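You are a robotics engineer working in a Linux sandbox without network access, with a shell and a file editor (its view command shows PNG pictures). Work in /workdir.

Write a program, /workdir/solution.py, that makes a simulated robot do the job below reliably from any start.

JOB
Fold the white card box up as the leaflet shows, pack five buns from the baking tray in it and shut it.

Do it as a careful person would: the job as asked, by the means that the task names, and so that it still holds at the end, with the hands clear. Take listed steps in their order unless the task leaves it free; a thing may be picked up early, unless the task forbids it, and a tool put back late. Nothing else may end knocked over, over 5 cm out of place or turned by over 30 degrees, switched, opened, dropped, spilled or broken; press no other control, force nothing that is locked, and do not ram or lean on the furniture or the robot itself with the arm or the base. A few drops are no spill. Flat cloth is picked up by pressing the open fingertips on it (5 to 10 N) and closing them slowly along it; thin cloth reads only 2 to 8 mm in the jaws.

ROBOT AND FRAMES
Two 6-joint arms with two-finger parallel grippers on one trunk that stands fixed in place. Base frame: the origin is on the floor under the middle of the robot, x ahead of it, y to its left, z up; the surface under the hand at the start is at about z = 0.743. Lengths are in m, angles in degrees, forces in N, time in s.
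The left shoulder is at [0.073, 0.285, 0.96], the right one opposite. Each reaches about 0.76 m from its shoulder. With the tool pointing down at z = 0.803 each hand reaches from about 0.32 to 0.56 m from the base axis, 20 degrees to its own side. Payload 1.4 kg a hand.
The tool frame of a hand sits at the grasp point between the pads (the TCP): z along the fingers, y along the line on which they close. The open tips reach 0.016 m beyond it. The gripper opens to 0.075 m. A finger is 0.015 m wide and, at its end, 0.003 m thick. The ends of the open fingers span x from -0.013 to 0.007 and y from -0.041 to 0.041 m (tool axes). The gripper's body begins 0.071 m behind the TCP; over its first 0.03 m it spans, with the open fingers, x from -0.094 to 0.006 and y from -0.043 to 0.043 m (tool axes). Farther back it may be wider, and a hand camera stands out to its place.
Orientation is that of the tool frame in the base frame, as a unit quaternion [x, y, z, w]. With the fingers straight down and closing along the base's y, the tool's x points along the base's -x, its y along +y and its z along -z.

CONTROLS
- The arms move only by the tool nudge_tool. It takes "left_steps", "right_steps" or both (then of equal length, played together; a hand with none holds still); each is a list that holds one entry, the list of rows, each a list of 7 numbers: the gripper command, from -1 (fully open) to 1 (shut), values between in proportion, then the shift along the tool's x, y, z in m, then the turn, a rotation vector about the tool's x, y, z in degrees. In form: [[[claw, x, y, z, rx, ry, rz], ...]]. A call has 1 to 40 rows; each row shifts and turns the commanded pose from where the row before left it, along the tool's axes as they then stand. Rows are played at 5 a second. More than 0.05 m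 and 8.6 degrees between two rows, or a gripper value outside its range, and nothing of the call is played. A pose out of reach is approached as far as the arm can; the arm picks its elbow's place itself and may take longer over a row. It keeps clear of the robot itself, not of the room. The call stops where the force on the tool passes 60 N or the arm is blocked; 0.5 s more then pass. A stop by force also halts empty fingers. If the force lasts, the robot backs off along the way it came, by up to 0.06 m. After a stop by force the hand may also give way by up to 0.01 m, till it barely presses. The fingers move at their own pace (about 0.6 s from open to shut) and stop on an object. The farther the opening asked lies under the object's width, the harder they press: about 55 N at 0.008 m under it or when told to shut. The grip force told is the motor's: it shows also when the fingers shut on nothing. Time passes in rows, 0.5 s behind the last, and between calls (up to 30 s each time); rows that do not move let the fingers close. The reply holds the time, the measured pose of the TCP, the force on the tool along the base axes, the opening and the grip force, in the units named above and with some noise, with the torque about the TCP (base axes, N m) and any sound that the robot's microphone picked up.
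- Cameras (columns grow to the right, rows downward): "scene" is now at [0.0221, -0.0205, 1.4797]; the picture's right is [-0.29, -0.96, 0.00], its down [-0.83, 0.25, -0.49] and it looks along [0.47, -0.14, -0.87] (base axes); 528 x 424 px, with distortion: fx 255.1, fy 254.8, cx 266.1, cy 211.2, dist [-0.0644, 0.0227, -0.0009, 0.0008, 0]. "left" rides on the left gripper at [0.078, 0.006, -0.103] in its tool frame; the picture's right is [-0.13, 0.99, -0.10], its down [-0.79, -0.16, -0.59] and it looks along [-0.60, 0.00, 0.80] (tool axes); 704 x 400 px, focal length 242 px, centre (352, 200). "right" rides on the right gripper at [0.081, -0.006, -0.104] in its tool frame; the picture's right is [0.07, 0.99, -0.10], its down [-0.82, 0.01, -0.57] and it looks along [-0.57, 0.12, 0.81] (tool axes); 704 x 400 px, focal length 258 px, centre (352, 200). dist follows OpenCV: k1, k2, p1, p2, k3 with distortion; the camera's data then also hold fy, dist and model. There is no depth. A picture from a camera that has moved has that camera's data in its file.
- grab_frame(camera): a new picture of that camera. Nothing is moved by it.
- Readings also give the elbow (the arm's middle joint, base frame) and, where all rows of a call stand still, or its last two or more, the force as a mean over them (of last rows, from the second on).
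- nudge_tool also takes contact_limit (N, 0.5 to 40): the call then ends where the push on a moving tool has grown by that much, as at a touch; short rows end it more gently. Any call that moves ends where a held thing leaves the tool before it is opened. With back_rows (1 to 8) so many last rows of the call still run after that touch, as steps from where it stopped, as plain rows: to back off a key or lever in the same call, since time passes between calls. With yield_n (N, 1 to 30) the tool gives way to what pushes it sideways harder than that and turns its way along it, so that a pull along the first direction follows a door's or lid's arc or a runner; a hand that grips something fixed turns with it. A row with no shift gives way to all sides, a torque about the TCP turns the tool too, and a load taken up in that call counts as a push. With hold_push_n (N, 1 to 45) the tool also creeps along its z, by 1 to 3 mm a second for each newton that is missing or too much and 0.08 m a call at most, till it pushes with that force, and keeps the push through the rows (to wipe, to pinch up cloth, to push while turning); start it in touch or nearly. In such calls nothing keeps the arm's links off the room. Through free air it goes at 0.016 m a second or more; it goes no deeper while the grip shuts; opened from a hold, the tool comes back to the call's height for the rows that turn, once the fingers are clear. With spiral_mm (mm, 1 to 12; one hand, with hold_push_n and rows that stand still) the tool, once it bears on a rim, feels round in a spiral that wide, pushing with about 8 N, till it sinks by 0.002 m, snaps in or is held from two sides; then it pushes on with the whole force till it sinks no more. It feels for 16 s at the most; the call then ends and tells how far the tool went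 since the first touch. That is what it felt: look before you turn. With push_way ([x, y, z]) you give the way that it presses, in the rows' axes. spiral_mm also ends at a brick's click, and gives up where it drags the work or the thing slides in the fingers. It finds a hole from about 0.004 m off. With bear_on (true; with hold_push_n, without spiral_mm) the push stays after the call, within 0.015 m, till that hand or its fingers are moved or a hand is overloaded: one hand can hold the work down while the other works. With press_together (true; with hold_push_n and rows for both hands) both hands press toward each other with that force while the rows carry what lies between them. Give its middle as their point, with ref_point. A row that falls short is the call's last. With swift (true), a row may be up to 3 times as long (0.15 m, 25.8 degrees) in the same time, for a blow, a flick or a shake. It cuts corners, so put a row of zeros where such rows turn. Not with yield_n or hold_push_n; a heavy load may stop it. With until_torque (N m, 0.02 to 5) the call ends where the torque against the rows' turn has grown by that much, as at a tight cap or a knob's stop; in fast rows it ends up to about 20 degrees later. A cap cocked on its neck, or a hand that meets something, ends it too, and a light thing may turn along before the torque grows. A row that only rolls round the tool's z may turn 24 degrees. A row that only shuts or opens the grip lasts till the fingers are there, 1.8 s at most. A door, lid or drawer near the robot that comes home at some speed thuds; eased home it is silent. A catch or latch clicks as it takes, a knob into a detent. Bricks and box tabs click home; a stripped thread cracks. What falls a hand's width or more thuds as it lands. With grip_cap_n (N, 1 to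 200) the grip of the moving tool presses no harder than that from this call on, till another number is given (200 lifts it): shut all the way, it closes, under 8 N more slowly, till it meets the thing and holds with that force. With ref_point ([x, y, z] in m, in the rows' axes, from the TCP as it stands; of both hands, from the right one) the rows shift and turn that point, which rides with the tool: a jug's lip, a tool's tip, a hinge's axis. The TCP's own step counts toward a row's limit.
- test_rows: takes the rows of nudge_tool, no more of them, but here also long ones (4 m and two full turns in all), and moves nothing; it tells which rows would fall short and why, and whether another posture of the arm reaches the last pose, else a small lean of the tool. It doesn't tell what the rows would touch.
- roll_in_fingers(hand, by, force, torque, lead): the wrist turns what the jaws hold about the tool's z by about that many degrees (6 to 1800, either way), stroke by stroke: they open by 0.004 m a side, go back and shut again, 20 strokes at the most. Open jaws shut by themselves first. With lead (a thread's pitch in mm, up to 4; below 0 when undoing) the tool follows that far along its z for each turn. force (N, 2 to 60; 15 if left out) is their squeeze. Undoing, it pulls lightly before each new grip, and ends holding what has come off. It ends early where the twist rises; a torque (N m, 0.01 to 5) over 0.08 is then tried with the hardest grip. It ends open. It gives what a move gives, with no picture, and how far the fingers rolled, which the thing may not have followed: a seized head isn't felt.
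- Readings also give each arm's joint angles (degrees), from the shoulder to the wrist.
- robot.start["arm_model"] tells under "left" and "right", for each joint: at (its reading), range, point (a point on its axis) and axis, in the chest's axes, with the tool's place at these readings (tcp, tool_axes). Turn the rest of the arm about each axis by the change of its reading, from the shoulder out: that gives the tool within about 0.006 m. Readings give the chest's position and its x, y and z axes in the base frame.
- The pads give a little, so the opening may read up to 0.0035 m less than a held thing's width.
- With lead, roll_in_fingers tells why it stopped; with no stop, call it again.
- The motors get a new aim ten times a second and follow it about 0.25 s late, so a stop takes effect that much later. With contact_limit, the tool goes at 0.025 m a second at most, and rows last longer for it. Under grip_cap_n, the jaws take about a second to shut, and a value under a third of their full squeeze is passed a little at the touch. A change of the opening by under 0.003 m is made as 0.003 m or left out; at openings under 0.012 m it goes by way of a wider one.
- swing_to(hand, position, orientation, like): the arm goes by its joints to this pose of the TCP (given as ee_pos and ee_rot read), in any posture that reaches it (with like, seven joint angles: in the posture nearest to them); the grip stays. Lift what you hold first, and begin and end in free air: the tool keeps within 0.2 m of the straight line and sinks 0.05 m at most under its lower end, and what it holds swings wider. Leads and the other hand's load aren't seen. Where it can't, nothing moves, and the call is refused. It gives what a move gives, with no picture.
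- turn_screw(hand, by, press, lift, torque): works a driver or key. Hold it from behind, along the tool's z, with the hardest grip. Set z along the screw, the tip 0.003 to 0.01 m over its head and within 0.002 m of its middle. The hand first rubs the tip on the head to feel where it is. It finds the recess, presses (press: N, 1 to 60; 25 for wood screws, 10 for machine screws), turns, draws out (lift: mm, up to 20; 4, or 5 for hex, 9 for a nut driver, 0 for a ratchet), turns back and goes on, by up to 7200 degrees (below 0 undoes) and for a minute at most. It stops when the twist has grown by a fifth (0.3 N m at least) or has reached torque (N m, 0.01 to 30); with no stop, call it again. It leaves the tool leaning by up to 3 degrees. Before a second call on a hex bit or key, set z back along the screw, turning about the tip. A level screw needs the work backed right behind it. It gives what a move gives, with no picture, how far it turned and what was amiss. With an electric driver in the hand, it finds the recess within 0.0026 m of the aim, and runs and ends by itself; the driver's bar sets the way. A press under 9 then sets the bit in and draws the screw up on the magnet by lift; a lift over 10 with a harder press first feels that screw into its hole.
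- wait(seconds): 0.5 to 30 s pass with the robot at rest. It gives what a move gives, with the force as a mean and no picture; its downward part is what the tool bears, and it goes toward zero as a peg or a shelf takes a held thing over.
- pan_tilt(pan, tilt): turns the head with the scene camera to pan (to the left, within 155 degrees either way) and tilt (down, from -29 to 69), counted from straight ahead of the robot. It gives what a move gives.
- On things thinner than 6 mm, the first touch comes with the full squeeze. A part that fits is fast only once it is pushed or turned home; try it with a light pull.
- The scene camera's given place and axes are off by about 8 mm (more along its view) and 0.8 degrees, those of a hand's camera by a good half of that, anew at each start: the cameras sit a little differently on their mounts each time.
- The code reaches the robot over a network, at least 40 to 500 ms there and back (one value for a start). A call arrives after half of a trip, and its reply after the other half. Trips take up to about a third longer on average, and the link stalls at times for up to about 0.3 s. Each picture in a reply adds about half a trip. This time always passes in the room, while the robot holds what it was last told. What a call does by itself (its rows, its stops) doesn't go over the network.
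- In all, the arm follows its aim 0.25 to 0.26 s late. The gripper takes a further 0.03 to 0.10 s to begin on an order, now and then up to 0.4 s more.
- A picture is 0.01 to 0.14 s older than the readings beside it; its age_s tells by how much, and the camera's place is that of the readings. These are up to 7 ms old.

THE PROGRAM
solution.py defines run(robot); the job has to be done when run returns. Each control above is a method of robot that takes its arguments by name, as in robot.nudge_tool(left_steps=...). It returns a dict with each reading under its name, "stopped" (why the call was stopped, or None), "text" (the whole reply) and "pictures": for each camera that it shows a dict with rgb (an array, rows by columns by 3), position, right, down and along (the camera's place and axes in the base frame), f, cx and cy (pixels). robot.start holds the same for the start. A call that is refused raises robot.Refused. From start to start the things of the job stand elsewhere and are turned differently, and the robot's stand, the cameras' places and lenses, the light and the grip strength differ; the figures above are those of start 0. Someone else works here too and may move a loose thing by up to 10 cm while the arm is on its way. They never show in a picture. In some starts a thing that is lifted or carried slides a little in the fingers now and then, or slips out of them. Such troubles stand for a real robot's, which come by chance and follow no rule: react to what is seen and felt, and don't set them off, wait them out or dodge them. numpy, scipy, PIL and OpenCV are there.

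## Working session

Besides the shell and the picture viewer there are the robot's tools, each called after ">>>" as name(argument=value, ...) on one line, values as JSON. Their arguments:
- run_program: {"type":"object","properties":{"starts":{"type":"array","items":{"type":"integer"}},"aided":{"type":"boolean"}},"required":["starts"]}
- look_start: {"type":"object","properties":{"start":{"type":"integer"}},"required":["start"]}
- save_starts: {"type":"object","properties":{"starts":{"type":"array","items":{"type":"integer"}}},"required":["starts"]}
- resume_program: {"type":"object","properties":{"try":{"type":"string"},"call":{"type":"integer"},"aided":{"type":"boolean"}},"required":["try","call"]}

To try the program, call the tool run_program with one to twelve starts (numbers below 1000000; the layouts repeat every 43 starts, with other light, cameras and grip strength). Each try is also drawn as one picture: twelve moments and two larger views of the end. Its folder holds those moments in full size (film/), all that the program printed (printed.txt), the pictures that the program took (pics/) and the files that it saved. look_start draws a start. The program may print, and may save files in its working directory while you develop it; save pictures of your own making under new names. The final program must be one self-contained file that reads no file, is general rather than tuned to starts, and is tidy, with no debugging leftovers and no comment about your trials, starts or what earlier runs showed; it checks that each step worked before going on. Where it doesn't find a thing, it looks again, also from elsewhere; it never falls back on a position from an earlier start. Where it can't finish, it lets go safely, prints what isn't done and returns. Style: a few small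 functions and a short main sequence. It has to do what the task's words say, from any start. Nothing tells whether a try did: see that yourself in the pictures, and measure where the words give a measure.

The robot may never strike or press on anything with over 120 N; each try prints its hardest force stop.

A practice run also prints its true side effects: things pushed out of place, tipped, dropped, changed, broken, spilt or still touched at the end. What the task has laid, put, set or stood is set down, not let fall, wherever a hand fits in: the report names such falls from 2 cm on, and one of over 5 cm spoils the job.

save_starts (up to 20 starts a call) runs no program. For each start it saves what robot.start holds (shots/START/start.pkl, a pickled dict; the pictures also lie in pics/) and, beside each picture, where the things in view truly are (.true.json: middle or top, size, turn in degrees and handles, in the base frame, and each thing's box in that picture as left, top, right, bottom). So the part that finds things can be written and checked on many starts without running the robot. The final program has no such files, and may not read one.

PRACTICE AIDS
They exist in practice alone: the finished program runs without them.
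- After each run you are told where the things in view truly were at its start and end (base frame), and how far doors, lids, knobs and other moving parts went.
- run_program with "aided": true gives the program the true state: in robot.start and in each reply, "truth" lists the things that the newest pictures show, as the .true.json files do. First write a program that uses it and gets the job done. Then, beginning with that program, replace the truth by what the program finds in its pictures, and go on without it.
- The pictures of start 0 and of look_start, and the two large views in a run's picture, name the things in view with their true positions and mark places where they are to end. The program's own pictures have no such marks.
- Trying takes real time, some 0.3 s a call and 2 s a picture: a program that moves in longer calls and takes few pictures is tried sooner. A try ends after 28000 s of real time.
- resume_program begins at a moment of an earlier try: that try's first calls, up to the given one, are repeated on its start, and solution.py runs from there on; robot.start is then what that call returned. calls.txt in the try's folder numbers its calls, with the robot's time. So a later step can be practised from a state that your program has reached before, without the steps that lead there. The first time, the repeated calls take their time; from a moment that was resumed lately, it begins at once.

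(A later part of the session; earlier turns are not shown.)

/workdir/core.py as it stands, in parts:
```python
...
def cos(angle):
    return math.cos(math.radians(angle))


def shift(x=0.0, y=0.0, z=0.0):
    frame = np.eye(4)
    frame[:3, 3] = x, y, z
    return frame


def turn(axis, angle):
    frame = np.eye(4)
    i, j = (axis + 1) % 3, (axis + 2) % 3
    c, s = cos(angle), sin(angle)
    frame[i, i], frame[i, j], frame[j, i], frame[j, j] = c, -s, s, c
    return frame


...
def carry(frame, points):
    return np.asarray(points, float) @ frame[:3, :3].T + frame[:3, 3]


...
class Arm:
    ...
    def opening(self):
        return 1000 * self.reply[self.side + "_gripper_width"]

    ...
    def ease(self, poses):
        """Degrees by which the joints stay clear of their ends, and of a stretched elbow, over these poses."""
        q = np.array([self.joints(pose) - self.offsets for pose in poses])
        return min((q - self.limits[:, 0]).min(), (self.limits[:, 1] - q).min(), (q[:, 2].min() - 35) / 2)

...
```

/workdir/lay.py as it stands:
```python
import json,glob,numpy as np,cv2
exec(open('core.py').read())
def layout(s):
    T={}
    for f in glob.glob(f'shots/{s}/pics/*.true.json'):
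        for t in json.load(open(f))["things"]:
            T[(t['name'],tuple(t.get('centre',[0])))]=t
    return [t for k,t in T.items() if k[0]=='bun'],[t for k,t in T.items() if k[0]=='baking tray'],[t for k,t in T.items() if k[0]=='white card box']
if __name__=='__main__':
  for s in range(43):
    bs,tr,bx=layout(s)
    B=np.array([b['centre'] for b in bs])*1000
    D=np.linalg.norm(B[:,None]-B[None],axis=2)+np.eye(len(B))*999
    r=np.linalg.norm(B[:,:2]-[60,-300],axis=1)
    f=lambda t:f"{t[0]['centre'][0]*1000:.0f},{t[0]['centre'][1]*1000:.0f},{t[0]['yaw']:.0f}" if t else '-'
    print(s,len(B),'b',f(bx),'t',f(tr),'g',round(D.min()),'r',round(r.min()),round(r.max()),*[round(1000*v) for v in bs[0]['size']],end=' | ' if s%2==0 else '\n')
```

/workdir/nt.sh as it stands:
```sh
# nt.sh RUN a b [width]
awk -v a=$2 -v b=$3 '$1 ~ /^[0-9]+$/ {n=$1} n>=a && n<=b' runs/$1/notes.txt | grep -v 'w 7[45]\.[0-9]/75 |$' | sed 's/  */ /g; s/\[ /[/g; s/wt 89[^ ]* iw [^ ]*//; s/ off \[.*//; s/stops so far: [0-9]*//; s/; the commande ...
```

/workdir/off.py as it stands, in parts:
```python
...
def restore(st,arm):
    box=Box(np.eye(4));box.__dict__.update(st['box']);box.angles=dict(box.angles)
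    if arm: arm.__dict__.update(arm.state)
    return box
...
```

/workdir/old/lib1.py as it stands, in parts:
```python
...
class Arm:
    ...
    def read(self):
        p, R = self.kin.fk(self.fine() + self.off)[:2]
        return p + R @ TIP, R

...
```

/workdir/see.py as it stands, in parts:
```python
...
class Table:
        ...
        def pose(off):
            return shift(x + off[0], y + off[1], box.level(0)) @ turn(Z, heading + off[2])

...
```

View /workdir/v/a.png

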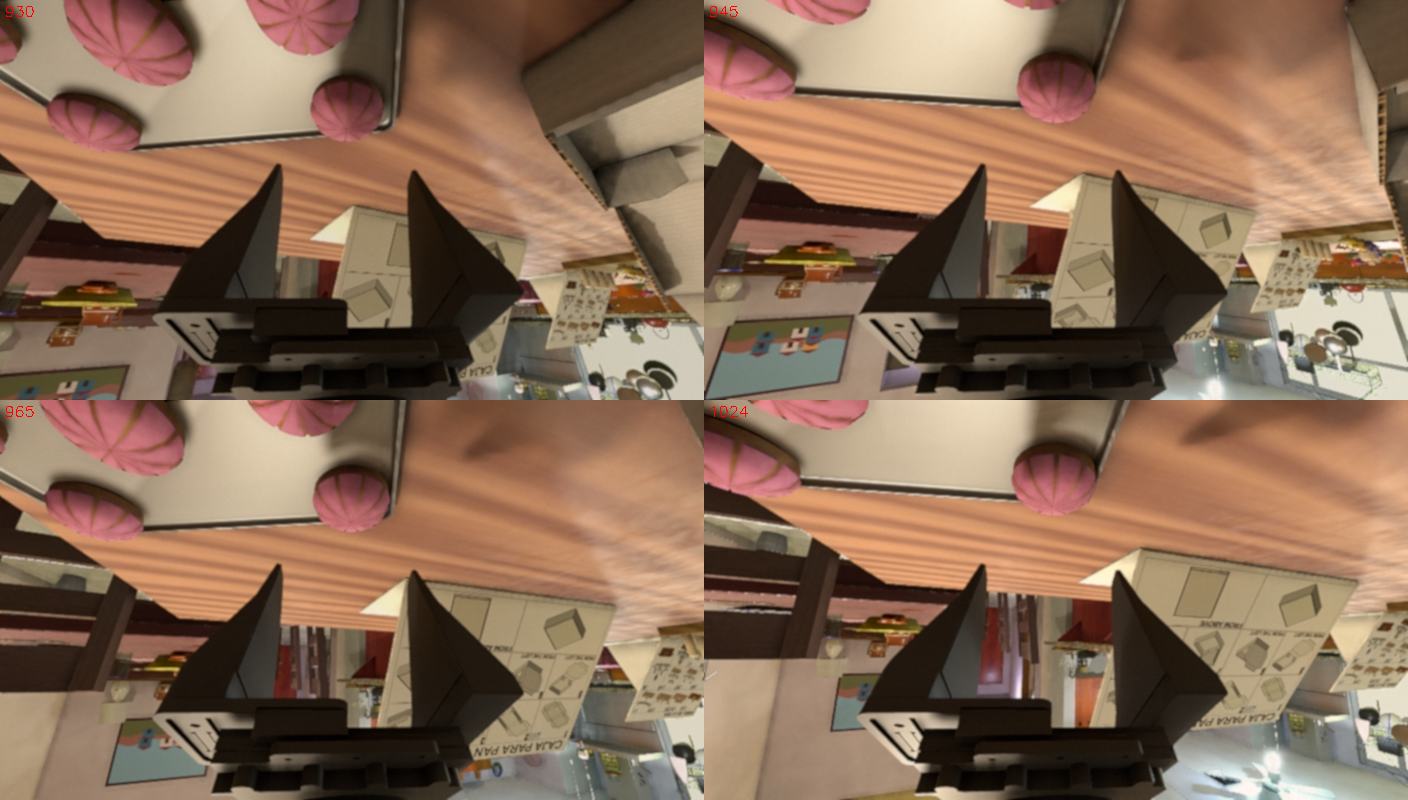

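```bash
cd /workdir && cat > t28.py <<'E'
from lay import *
allg=[]
for s in range(43):
    bs,tr,bx=layout(s)
    if not tr: continue
    t=tr[0];T=inv(shift(*np.multiply(1000,t['centre']))@turn(Z,t['yaw']))
    g=[]
    for b in bs:
        p=carry(T,np.multiply(1000,b['centre']));g.append(np.round(np.multiply(500,t['size'][:2])-abs(p[:2])).astype(int))
    if s%4==1: print(s,np.multiply(1000,t['size']),round(1000*(t['centre'][2]-bx[0]['centre'][2]),1),round(1000*(b['centre'][2]-bx[0]['centre'][2]),1),np.multiply(1000,b['size']),*g)
    allg+=[(min(x)-500*b['size'][1],max(x)-500*b['size'][1]) for x in g]
allg=np.array(allg);print(np.percentile(allg,[0,5,10,25,50,75],axis=0).T);print(t,b)
E
python3 t28.py; python3 - <<'E'
import pickle,numpy as np,cv2
log=pickle.load(open('/workdir/runs/084_start37/log.pkl','rb'))
a=np.asarray(log[929]['pictures']['right']['rgb'])[20:170,20:220,::-1]
b=np.asarray(log[929]['pictures']['right']['rgb'])[20:170,250:450,::-1]
c=np.asarray(log[998]['pictures']['left']['rgb'])[...,::-1]
cv2.imwrite('/workdir/v/a.png',np.vstack([np.hstack([cv2.resize(i[::-1,::-1],(704,528),interpolation=cv2.INTER_CUBIC) for i in (a,b)]),np.hstack([c[::-1,::-1],np.asarray(log[1008]['pictures']['left']['rgb'])[::-1,::-1,::-1]])]))
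E
```

```text
1 [169. 274.  10.] 3.0 15.0 [48. 50. 25.] [38 54] [ 70 120] [45 38] [38 72] [56 38]
5 [159. 251.   9.] 3.0 15.0 [52. 55. 26.] [48 46] [ 79 116] [37 50] [35 34] [32 45]
9 [173. 280.  11.] 3.0 16.0 [51. 54. 27.] [36 55] [48 35] [43 62] [ 80 132] [39 60]
13 [166. 257.  10.] 4.0 17.0 [54. 56. 28.] [51 56] [35 31] [42 33] [ 58 120] [46 52]
21 [178. 245.  11.] 4.0 16.0 [51. 54. 26.] [ 70 114] [29 32] [61 53] [59 56] [44 48]
29 [175. 270.  11.] 4.0 15.0 [48. 51. 25.] [43 35] [64 55] [ 86 118] [35 56] [52 30]
33 [166. 272.  10.] 3.0 15.0 [49. 52. 25.] [32 57] [42 59] [ 81 120] [56 53] [60 49]
37 [160. 252.   9.] 3.0 14.0 [48. 50. 25.] [ 64 113] [43 29] [41 28] [57 47] [31 37]
41 [161. 262.  10.] 4.0 16.0 [47. 50. 26.] [50 41] [28 44] [ 74 122] [27 47] [58 30]
[[ 2.     3.     4.     6.    13.    28.   ]
 [ 4.     8.45  13.5   22.    29.    38.375]]
{'name': 'baking tray', 'centre': [0.458, -0.102, 0.744], 'size': [0.167, 0.253, 0.011], 'yaw': -94.0, 'tilt': 0, 'foot_top_z': [0.739, 0.749], 'box': [113, 101, 268, 243]} {'name': 'bun', 'centre': [0.528, -0.144, 0.757], 'size': [0.051, 0.053, 0.028], 'yaw': -125.0, 'tilt': 0, 'foot_top_z': [0.743, 0.771], 'box': [183, 209, 218, 237]}
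```

View /workdir/v/a.png

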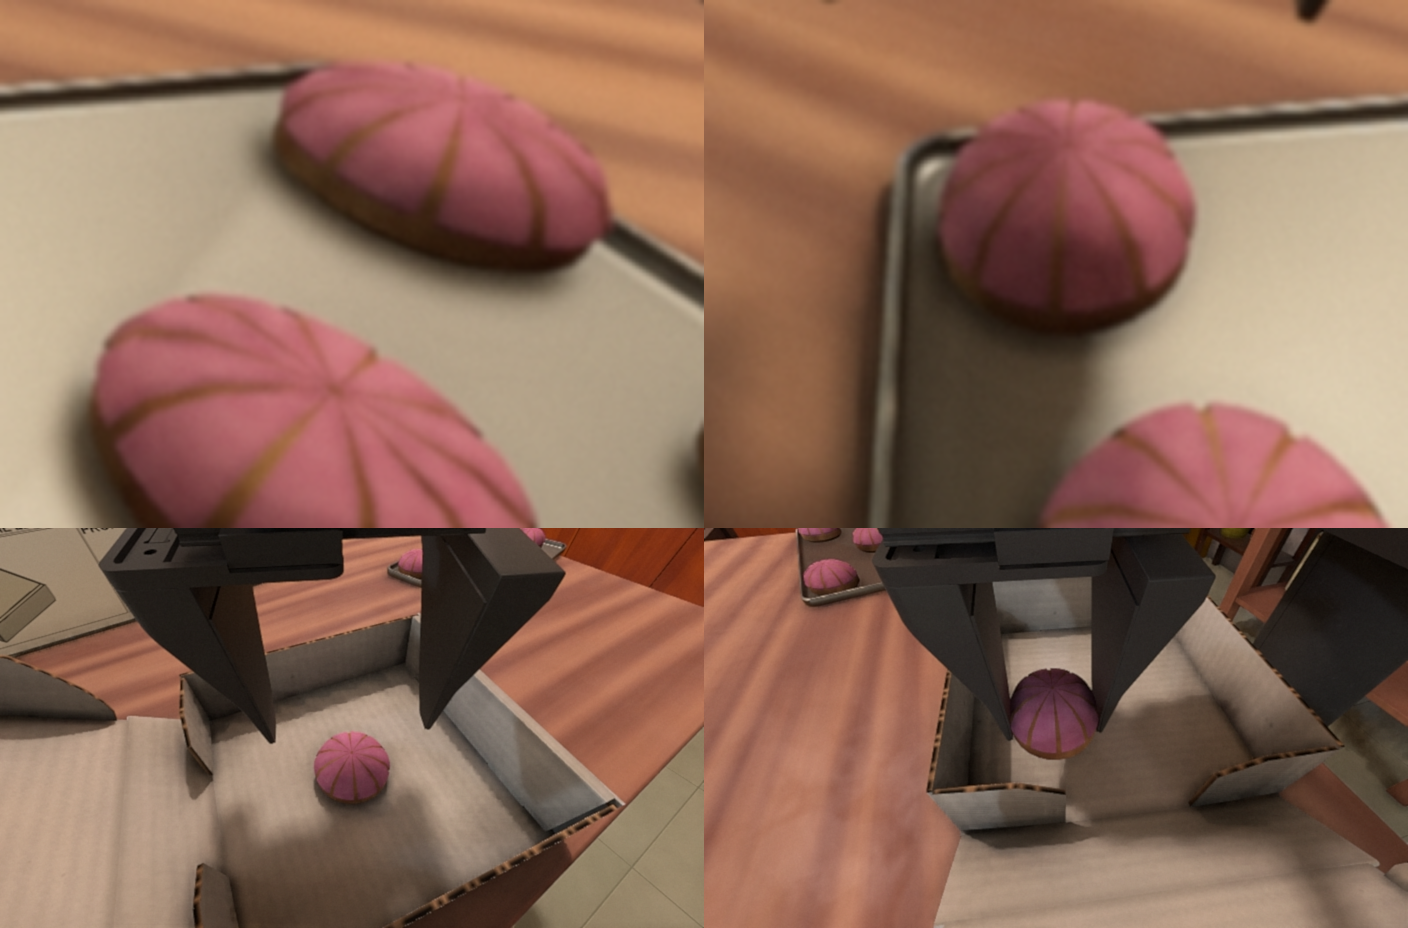

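```bash
cd /workdir; grep -h '^951 \|^1030 \|^1050 \|^1070 \|^932 \|^1130 \|^1132 ' runs/084_start37/notes.txt | cut -c1-200; cat > t29.py <<'E'
exec(open('off.py').read())
import glob
for d in sorted(glob.glob('runs/084*')):
    log=pickle.load(open(d+'/log.pkl','rb'));out=[]
    for i,l in enumerate(log):
        if l['call']=='nudge_tool' and l['t']>1000:
            st=pickle.loads(l['state'])
            if st['right']['width']==0 and i>2 and log[i-3]['call']=='grab_frame' and pickle.loads(log[i-3]['state'])['right']['width']==75 and 'right' in log[i-3]['pictures']:
                arm=Arm(types.SimpleNamespace(start=st['start']),'right');arm.state=st['right'];box=restore(st,arm)
                p=inv(box.pose)@arm.pose()
                if p[2,3]<20: out.append(f"{st['n']}:lean{math.degrees(math.asin(arm.aim[2,0])):.0f},z{p[2,3]:.0f},e{arm.ease([arm.aim]):.0f},w{arm.opening():.0f},g{l['right_grasp_force']:.1f}>{log[i+2]['right_grasp_force']:.1f}>{1000*log[i+4]['right_gripper_width']:.0f}")
    print(d,*out)
E
python3 t29.py
```

```text
932 1307s r [ 179 -174    3] err [ 0  0 -4  0  0  0] w 2.4/0 |
951 1346s r [-2  3 67] err [-2  0 -2  0  0  0] w 0.0/0 |
1030 1497s r [-1  4 68] err [-1  1 -1  0  0  0] w 0.0/0 |
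1050 1539s r [-1  3 67] err [-1  0 -2  0  0  0] w 0.0/0 |
1070 1581s r [-1  4 68] err [-1  1 -1  0  0  0] w 0.0/0 |
1130 1692s r [ 238 -323    6] err [-1  1 -1  0  0  0] w 43.7/0 |
1132 1694s r [ 239 -323   18] err [ 0  1 -1  0  0  0] w 43.7/0 |
runs/084_start0
runs/084_start12
runs/084_start2
runs/084_start28
runs/084_start33
runs/084_start37
runs/084_start7
```

```bash
cd /workdir && cat > t29.py <<'E'
exec(open('off.py').read())
import glob
for d in sorted(glob.glob('runs/'+sys.argv[1]+'*')):
    log=pickle.load(open(d+'/log.pkl','rb'));out=[]
    for i,l in enumerate(log[:-4]):
        if l['call']=='nudge_tool' and i>2 and log[i-2]['call']=='grab_frame' and 'right' in log[i-2]['pictures']:
            st=pickle.loads(l['state'])
            if st['right']['width']==0:
                arm=Arm(types.SimpleNamespace(start=st['start']),'right');arm.state=st['right'];box=restore(st,arm)
                p=inv(box.pose)@arm.pose()
                if p[2,3]<20: out.append(f"{st['n']}:l{math.degrees(math.asin(arm.aim[2,0])):.0f},z{p[2,3]:.0f},e{arm.ease([arm.aim]):.0f},g{l['right_grasp_force']:.1f},w{arm.opening():.0f}>{1000*log[i+4]['right_gripper_width']:.0f}")
    print(d,*out)
E
python3 t29.py 084;  ./nt.sh 084_start37 1074 1190 190 | grep -B1 'r .* w [0-9.]*/0' | grep -A1 buns | grep -v '^--'
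```

```text
runs/084_start0 322:l3,z4,e18,g31.9,w0>0 1185:l20,z6,e46,g2.4,w41>41 1226:l20,z5,e38,g3.1,w40>40 1270:l20,z7,e31,g4.2,w39>39 1292:l20,z7,e21,g4.2,w39>39 1311:l20,z6,e31,g3.8,w40>40
runs/084_start12 322:l7,z6,e15,g33.6,w0>0 1160:l20,z6,e42,g2.7,w48>44 1204:l20,z5,e39,g2.9,w50>50 1248:l20,z9,e17,g3.3,w47>47 1270:l20,z6,e36,g3.4,w48>48 1292:l20,z4,e25,g3.5,w48>48
runs/084_start2 297:l11,z2,e14,g28.1,w0>0
runs/084_start28 296:l7,z4,e13,g20.3,w0>0 1174:l20,z6,e26,g3.2,w48>48 1218:l20,z6,e33,g2.2,w0>55 1233:l20,z8,e29,g0.1,w24>0 1250:l20,z2,e25,g3.1,w47>47 1294:l20,z6,e10,g2.7,w49>17
runs/084_start33 269:l3,z3,e15,g32.3,w0>0 1040:l20,z5,e27,g4.0,w40>40 1084:l20,z8,e43,g3.1,w40>40 1128:l20,z6,e43,g3.3,w38>38 1172:l20,z9,e34,g4.1,w39>39 1194:l20,z3,e35,g4.2,w40>40
runs/084_start37 317:l3,z3,e13,g33.4,w0>0 932:l24,z3,e8,g30.0,w2>55 947:l32,z5,e6,g3.9,w44>0 967:l32,z5,e10,g32.6,w2>55 982:l20,z4,e10,g1.9,w42>42 1026:l40,z6,e10,g3.6,w44>0 1046:l36,z9,e6,g3.2,w44>0 1066:l36,z7,e8,g3.5,w44>0 1086:l32,z6,e8,g5.9,w40>40 1130:l24,z6,e9,g2.3,w44>44 1152:l24,z9,e7,g6.0,w40>40 1174:l40,z6,e7,g4.8,w40>40
runs/084_start7 274:l3,z3,e12,g29.7,w0>0 882:l20,z7,e32,g3.7,w48>48 926:l20,z7,e21,g3.1,w50>50 970:l20,z8,e36,g4.1,w47>47 992:l20,z6,e46,g3.0,w50>50 1014:l20,z7,e38,g4.0,w48>48
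 buns [241 -214] [317 -363] true [238 -217 14] [33 54 14] [318 -374 14] [252 -407 14] [231 -330 14]
1086 1611s r [241 -214 6] err [1 0 -1 0 -1 0] w 39.8/0 |
 buns [0 -2] [37 49] true [0 6 14] [34 54 14] [319 -374 14] [252 -406 14] [232 -330 14]
1108 1653s l [1 1 6] err [3 4 -1 1 0 0] w 40.3/0 |
 buns [241 -323] [259 -398] [322 -368] true [-38 59 14] [33 54 14] [319 -374 14] [252 -406 14] [232 -329 14]
1130 1692s r [238 -323 6] err [-1 1 -1 0 0 0] w 43.7/0 |
 buns [263 -401] [326 -371] true [-38 59 14] [34 54 14] [0 7 14] [252 -406 14] [319 -374 14]
1152 1732s r [263 -400 9] err [1 1 2 0 0 0] w 39.6/0 |
 buns [327 -366] true [-38 59 14] [34 54 14] [0 7 14] [40 -42 14] [320 -374 14]
1174 1774s r [327 -365 6] err [2 1 -1 0 0 0] w 39.8/0 |
```

```bash
cd /workdir && cat > latch.py <<'E'
exec(open('off.py').read())
import glob
for d in sorted(glob.glob('runs/'+sys.argv[1]+'*')):
    log=pickle.load(open(d+'/log.pkl','rb'));out=[]
    for i,l in enumerate(log):
        if l['call']=='nudge_tool':
            st=pickle.loads(l['state']);T=st['true']
            if 'wall top' in T and T['wall top']['now']>55:
                a=[T[k]['now'] for k in ('front wall','wall top','inner wall')]
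                y=49*-cos(a[0])-6.7*cos(a[0]+a[1])-48.7*cos(sum(a))
                out.append(f"w{1000*l['right_gripper_width']:.1f},F{l['right_force'][2]:.0f}:{a[0]:.1f},{a[1]:.0f},y{y:.1f}")
                if 'click' in l['text']: break
    print(d[5:],len(out),*out[-int(sys.argv[2]):])
E
python3 latch.py 084 9
```

```text
084_start0 64 w13.2,F27:89.8,70,y7.8 w8.9,F16:89.9,72,y6.3 w12.9,F23:89.8,70,y7.9 w8.9,F17:89.9,72,y6.2 w12.9,F28:89.8,70,y7.8 w10.2,F2:89.8,69,y8.0 w8.6,F41:89.9,72,y6.2 w8.6,F19:89.9,73,y6.2 w12.5,F29:90.0,84,y6.3
084_start12 96 w12.8,F29:89.8,70,y7.7 w8.6,F18:90.4,72,y6.3 w12.8,F27:89.8,70,y7.7 w8.6,F19:90.1,71,y6.3 w12.6,F29:89.8,70,y7.6 w10.1,F39:90.3,69,y7.7 w9.2,F40:90.5,69,y7.5 w8.8,F19:90.0,73,y6.2 w12.8,F28:89.9,82,y6.3
084_start2 12 w12.9,F29:89.9,70,y7.6 w10.5,F39:89.9,70,y7.7 w9.3,F40:90.5,69,y7.6 w8.7,F18:90.2,71,y6.3 w12.9,F28:89.9,70,y7.7 w8.7,F19:90.4,71,y6.3 w12.9,F26:89.9,70,y7.6 w8.7,F19:90.5,72,y6.3 w12.9,F28:90.5,81,y7.1
084_start28 108 w12.5,F28:89.7,71,y11.5 w11.2,F18:90.1,70,y11.2 w12.5,F28:90.2,70,y10.8 w10.2,F18:90.1,70,y9.3 w13.1,F28:89.6,71,y9.3 w9.6,F4:89.8,70,y7.5 w9.0,F38:89.8,74,y6.3 w9.0,F20:89.8,75,y6.3 w13.1,F30:90.5,85,y6.9
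084_start33 73 w14.4,F31:90.4,74,y15.8 w13.2,F22:90.5,72,y14.5 w12.9,F29:89.8,70,y7.8 w9.0,F20:90.3,70,y6.2 w12.9,F29:89.8,70,y8.0 w10.8,F44:89.8,70,y8.0 w9.0,F43:90.4,71,y6.3 w9.0,F20:90.4,72,y6.3 w12.9,F30:89.7,85,y6.2
084_start37 24 w13.0,F29:89.3,71,y11.8 w8.6,F20:90.4,69,y6.2 w13.0,F28:89.4,71,y11.7 w8.6,F20:90.3,71,y6.2 w12.7,F29:89.8,70,y7.7 w10.1,F39:89.9,70,y7.7 w8.9,F39:90.4,72,y6.2 w8.9,F19:90.2,72,y6.2 w12.7,F29:90.2,83,y6.6
084_start7 7 w8.3,F42:90.6,58,y6.3 w8.5,F21:90.5,59,y6.3 w12.9,F30:89.8,66,y12.8 w9.0,F20:90.5,73,y6.3 w12.9,F27:89.8,75,y7.4 w9.0,F20:90.5,78,y6.3 w13.1,F30:89.6,82,y6.2
```

```bash
cd /workdir && wc -l core.py see.py fold.py buns.py job.py && cat core.py
```

```text
  278 core.py
  396 see.py
  201 fold.py
   79 buns.py
  169 job.py
 1123 total
import itertools
import math
import re
from contextlib import suppress

import cv2
import numpy as np
from numpy.linalg import inv, norm
from scipy.ndimage import binary_opening, distance_transform_edt, label
from scipy.optimize import least_squares
from scipy.spatial.transform import Rotation

# ---------------------------------------------------------------- frames (4 x 4, mm, degrees)

X, Y, Z = 0, 1, 2


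def sin(angle):
    return math.sin(math.radians(angle))


def cos(angle):
    return math.cos(math.radians(angle))


def shift(x=0.0, y=0.0, z=0.0):
    frame = np.eye(4)
    frame[:3, 3] = x, y, z
    return frame


def turn(axis, angle):
    frame = np.eye(4)
    i, j = (axis + 1) % 3, (axis + 2) % 3
    c, s = cos(angle), sin(angle)
    frame[i, i], frame[i, j], frame[j, i], frame[j, j] = c, -s, s, c
    return frame


def twist(frame):
    """A frame as six numbers: its shift and its rotation vector."""
    return np.r_[frame[:3, 3], Rotation.from_matrix(frame[:3, :3]).as_rotvec(degrees=True)]


def untwist(six):
    frame = shift(*six[:3])
    frame[:3, :3] = Rotation.from_rotvec(six[3:6], degrees=True).as_matrix()
    return frame


def carry(frame, points):
    return np.asarray(points, float) @ frame[:3, :3].T + frame[:3, 3]


# ---------------------------------------------------------------- the box

def mirrored(half):
    return half + [(-x, y) for x, y in half[::-1]]


def flipped(outline):
    return [(-x, y) for x, y in outline[::-1]]


FRONT_EAR = [(47.3, 0), (47.3, 38.5), (36.5, 59.2), (2.5, 59.2), (2.5, 0)]
BACK_EAR = [(47.3, 0), (47.3, 36.5), (36.5, 56.2), (2.5, 56.2), (2.5, 0)]
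WING = [(175.3, 0), (159.3, 40.7), (51, 40.7), (23.3, 26.5), (9, 13), (5.4, 0)]
SIDE = mirrored([(93.2, 0), (93.2, 49.5)])

# Panel: parent, place of its crease on the parent (x, y, heading), outline.
# A panel's x runs along its crease, its y away from the crease, its z out of its inner face.
PANELS = {
    "base": (None, (0, 0, 0), mirrored([(91.5, -96.5), (91.5, 96.5)])),
    "left side": ("base", (-91.5, 0, 90), SIDE),
    "right side": ("base", (91.5, 0, -90), SIDE),
    "left front ear": ("left side", (-93.2, 0, 90), FRONT_EAR),
    "right front ear": ("right side", (93.2, 0, -90), flipped(FRONT_EAR)),
    "left back ear": ("left side", (93.2, 0, -90), flipped(BACK_EAR)),
    "right back ear": ("right side", (-93.2, 0, 90), BACK_EAR),
    "front wall": ("base", (0, -96.5, 180), mirrored([(93, 0), (93, 49)])),
    "wall top": ("front wall", (0, 49, 0), mirrored([(88, 0), (88, 6.7)])),
    "inner wall": ("wall top", (0, 6.7, 0), mirrored([(88, 0), (86, 45.7), (69, 45.7), (67, 48.7), (35, 48.7), (33, 45.7)])),
    "back wall": ("base", (0, 96.5, 0), mirrored([(91, 0), (91, 49.8)])),
    "lid": ("back wall", (0, 49.8, 0), mirrored([(87, 0), (87, 182.3)])),
    "left lid wing": ("lid", (-87, 0, 90), WING),
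    "right lid wing": ("lid", (87, 0, -90), flipped(WING)),
    "lid flap": ("lid", (0, 182.3, 0), mirrored([(81, 0), (70, 40.4)])),
}


class Box:
    """Where the box is (the middle of its base) and how far each crease is folded."""

    def __init__(self, pose):
        self.pose = pose
        self.angles = dict.fromkeys(PANELS, 0.0)

    def crease(self, name):
        parent, (x, y, heading), _ = PANELS[name]
        return (self.panel(parent) if parent else self.pose) @ shift(x, y) @ turn(Z, heading)

    def panel(self, name):
        return self.crease(name) @ turn(X, self.angles[name])

    def corners(self, name):
        return carry(self.panel(name), np.pad(PANELS[name][2], ((0, 0), (0, 1))))

    def level(self, height):
        return self.pose[Z, 3] + height

    def is_at(self, pose, within):
        off = twist(inv(self.pose) @ pose)
        return norm(off[:2]) < within and abs(off[5]) < within / 3


def carried_by(name):
    return [name] + [other for child in PANELS if PANELS[child][0] == name for other in carried_by(child)]


def depth(name):
    return max(y for _, y in PANELS[name][2])


# ---------------------------------------------------------------- the arms

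OPEN = 75
TOOL = shift(z=16) @ turn(Y, 180)  # the TCP in a hand's frame, which lies between the tips, z up the fingers
STIFFNESS = np.radians([80e3, 80e3, 80e3, 10e3, 10e3, 10e3]) * np.pi / 180
FRICTION = np.array([0.13, 0.25, 0.25, 0.2, 0.2, 0.2])  # degrees by which each joint trails its aim
UPPER_ARM, FOREARM, ELBOW_CRANK = 264.0, 252.3, 13.8
HAND = [(0, 45, 0), (0, -45, 0), (0, 62, 95), (0, -62, 95), (-100, 0, 120), (95, 0, 95)]


class Failed(Exception):
    pass


class Arm:
    def __init__(self, robot, side):
        model = robot.start["arm_model"][side]
        self.robot, self.side, self.reply = robot, side, robot.start
        self.foot = shift(*1000 * np.add(model["point"][0], robot.start["chest position"])[:2], 1000 * robot.start["chest position"][2])
        self.limits = np.delete(model["range"], 2, axis=0)
        self.offsets = self.usual = self.lag = np.zeros(6)
        self.bracket = self.drift = np.eye(4)
        self.sent, self.width, self.clicked = self.reading(), self.opening(), False
        self.forget()

    def forget(self):
        self.queue, self.aim, self.load = [], self.pose(), np.zeros((3, 4))

    def fail(self, why):
        self.forget()
        raise Failed(f"the {self.side} arm {why}")

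    def opening(self):
        return 1000 * self.reply[self.side + "_gripper_width"]

    def reading(self):
        tcp = shift(*np.multiply(1000, self.reply[self.side + "_ee_pos"]))
        tcp[:3, :3] = Rotation.from_quat(self.reply[self.side + "_ee_rot"]).as_matrix()
        return self.drift @ tcp @ inv(TOOL)

    def pose(self):
        return self.forward(self.joints(self.reading()) + self.offsets)

    def correct(self, play):
        self.offsets = self.usual + play
        self.aim, self.sent = self.pose(), self.forward(self.joints(self.reading()) + self.lag)

    def rebase(self, move):
        self.foot, self.drift, self.sent, self.aim = move @ self.foot, move @ self.drift, move @ self.sent, move @ self.aim

    def forward(self, q):
        elbow = self.foot @ turn(Z, -q[0]) @ shift(20) @ turn(Y, q[1]) @ shift(z=UPPER_ARM)
        wrist = elbow @ turn(Y, q[2] - ELBOW_CRANK) @ shift(z=FOREARM) @ turn(Y, q[3] + ELBOW_CRANK - 180)
        return wrist @ shift(z=-74) @ turn(X, q[4] - 90) @ turn(Z, q[5]) @ shift(-44, 0, -182.7)

    def joints(self, pose):
        wrist = inv(self.foot) @ pose @ shift(44, 0, 182.7)
        swing = -math.degrees(math.atan2(wrist[Y, 3], wrist[X, 3]))
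        wrist = turn(Z, swing) @ wrist
        pitch = math.atan2(wrist[X, Z], wrist[Z, Z])
        out, up = wrist[X, 3] + 74 * math.sin(pitch) - 20, wrist[Z, 3] + 74 * math.cos(pitch)
        bend = math.acos(np.clip((out ** 2 + up ** 2 - UPPER_ARM ** 2 - FOREARM ** 2) / (2 * UPPER_ARM * FOREARM), -1, 1))
        rise = math.atan2(out, up) - math.atan2(FOREARM * math.sin(bend), UPPER_ARM + FOREARM * math.cos(bend))
        q = np.degrees([rise, bend, pitch - rise - bend, -math.asin(wrist[Y, Z]), math.atan2(wrist[Y, X], wrist[Y, Y])])
        return np.r_[swing, q + [0, ELBOW_CRANK, 180 - ELBOW_CRANK, 90, 0]]

    def levers(self, q):
        """How a degree of each joint changes the hand's frame."""
        return np.array([self.forward(q + nudge) - self.forward(q - nudge) for nudge in np.eye(6) / 2])[:, :3]

    def needed_push(self, most):
        """The force that would bring the hand to its aim against what now holds it back."""
        levers = self.levers(self.joints(self.aim))[..., 3]
        push = self.load[:, 3] + np.linalg.solve(levers.T / STIFFNESS @ levers + np.eye(3), (self.aim - self.pose())[:3, 3])
        return push / max(1, norm(push) / most)

    def ease(self, poses):
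        """Degrees by which the joints stay clear of their ends, and of a stretched elbow, over these poses."""
        q = np.array([self.joints(pose) - self.offsets for pose in poses])
        return min((q - self.limits[:, 0]).min(), (self.limits[:, 1] - q).min(), (q[:, 2].min() - 35) / 2)

    def handiest(self, poses, ways, plenty=8):
        """The first of these turns of the hand in which it takes all the poses with ease."""
        return max(ways, key=lambda way: min(plenty, self.ease([pose @ way for pose in poses]), *(4 + self.room(pose @ way) / 4 for pose in poses)))

    def room(self, pose):
        """How far the hand keeps from the robot's body, in mm."""
        parts = carry(inv(self.drift) @ pose, HAND)
        return np.maximum(parts[:, X] - 170, parts[:, Z] - 890).min()

    def command(self, q, load):
        """Where to aim the soft joints so that they overcome their friction and exert a load.
        Where that aim would lie in the robot's body, the push is slanted a little outward."""
        levers = self.levers(q)
        for slant in np.linspace(0, 0.2, 11):
            beyond = np.tensordot(levers, load - np.outer([slant, 0, 0], load[Z])) / STIFFNESS
            pose = self.forward(q - self.offsets + self.lag + beyond / max(1, abs(beyond).max() / 24, norm(beyond @ levers[..., 3]) / 170))
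            if self.room(pose) > 0:
                break
        return pose

    def to(self, pose=None, width=None, push=(0, 0, 0), at=(0, 0, 0), step=30, rows=1):
        """Queue a straight move, at whose end the hand exerts the force `push` at its point `at`."""
        start, before = self.aim, self.load
        self.aim, self.load = start if pose is None else pose, np.outer(push, [*at, 1])
        self.width = self.width if width is None else width
        way = twist(inv(start) @ self.aim)
        rows = math.ceil(max(rows, norm(way[:3]) / step, norm(way[3:]) / 8, norm(push - before[:, 3]) / 7))
        q = self.joints(start)
        for part in np.arange(1, rows + 1) / rows:
            goal = start @ untwist(way * part)
            if self.ease([goal]) < -3:
                self.fail("can't reach its work")
            self.lag, q = np.clip(self.lag + self.joints(goal) - q, -FRICTION, FRICTION), self.joints(goal)
            self.queue.append((self.command(q, before + part * (self.load - before)), self.width))
        return self

    def over(self, pose, level):
        """A pose raised to the height `level`, and leaned about the tips as far as the arm needs it."""
        heading, raised = turn(Z, -self.joints(pose)[0]), shift(z=max(0, level - pose[Z, 3])) @ pose
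        axis = pose[:3, :3].T @ heading[:3, Y]
        return raised @ self.handiest([raised], [untwist([0, 0, 0, *-lean * axis]) for lean in range(0, 45, 4)], 3)

    def travel(self, pose, level, width=OPEN):
        """Queue a move to a pose by way of the height `level`."""
        if self.aim[Z, 3] < level:
            self.to(self.over(self.aim, level))
        here, there = self.joints(self.aim), self.joints(self.over(pose, level))
        for q in np.linspace(here, there, 2 + int(max(norm(there - here) / 8, norm((pose - self.aim)[:2, 3]) / 45)))[1:]:
            self.to(self.forward(q), width, step=48)
        return self.to(pose)

    def go(self, grip=200):
        """Play what is queued, squeezing with at most `grip` N."""
        while self.queue:
            rows, sent = [], self.sent
            while len(rows) < min(40, len(self.queue)):
                pose, width = self.queue[len(rows)]
                way = twist(inv(sent @ TOOL) @ pose @ TOOL)
                parts = math.ceil(max(1, norm(way[:3]) / 49, norm(way[3:]) / 8.5))
                sent = sent @ TOOL @ untwist(way / parts) @ inv(TOOL)
                if parts > 1:
                    self.queue.insert(len(rows), (sent, width))
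                rows.append(np.r_[np.clip(1 - 2 * width / OPEN, -1, 1), way[:3] / parts / 1000, way[3:] / parts].tolist())
            if self.side + " hand would fall short" in self.robot.test_rows(**{self.side + "_steps": [rows]}):
                self.fail("has no room for its work")
            self.reply, self.sent = self.robot.nudge_tool(**{self.side + "_steps": [rows]}, grip_cap_n=grip), sent
            self.clicked |= "click" in self.reply["text"]
            if self.reply["stopped"]:
                self.other.reply = self.reply
                self.sent, self.other.sent = self.reading(), self.other.reading()
                if "left the tool" not in self.reply["stopped"]:
                    self.fail("was stopped on its way")
                rows = rows[:int(re.search(r"row (\d+)", self.reply["stopped"])[1])]
            del self.queue[:len(rows)]
```

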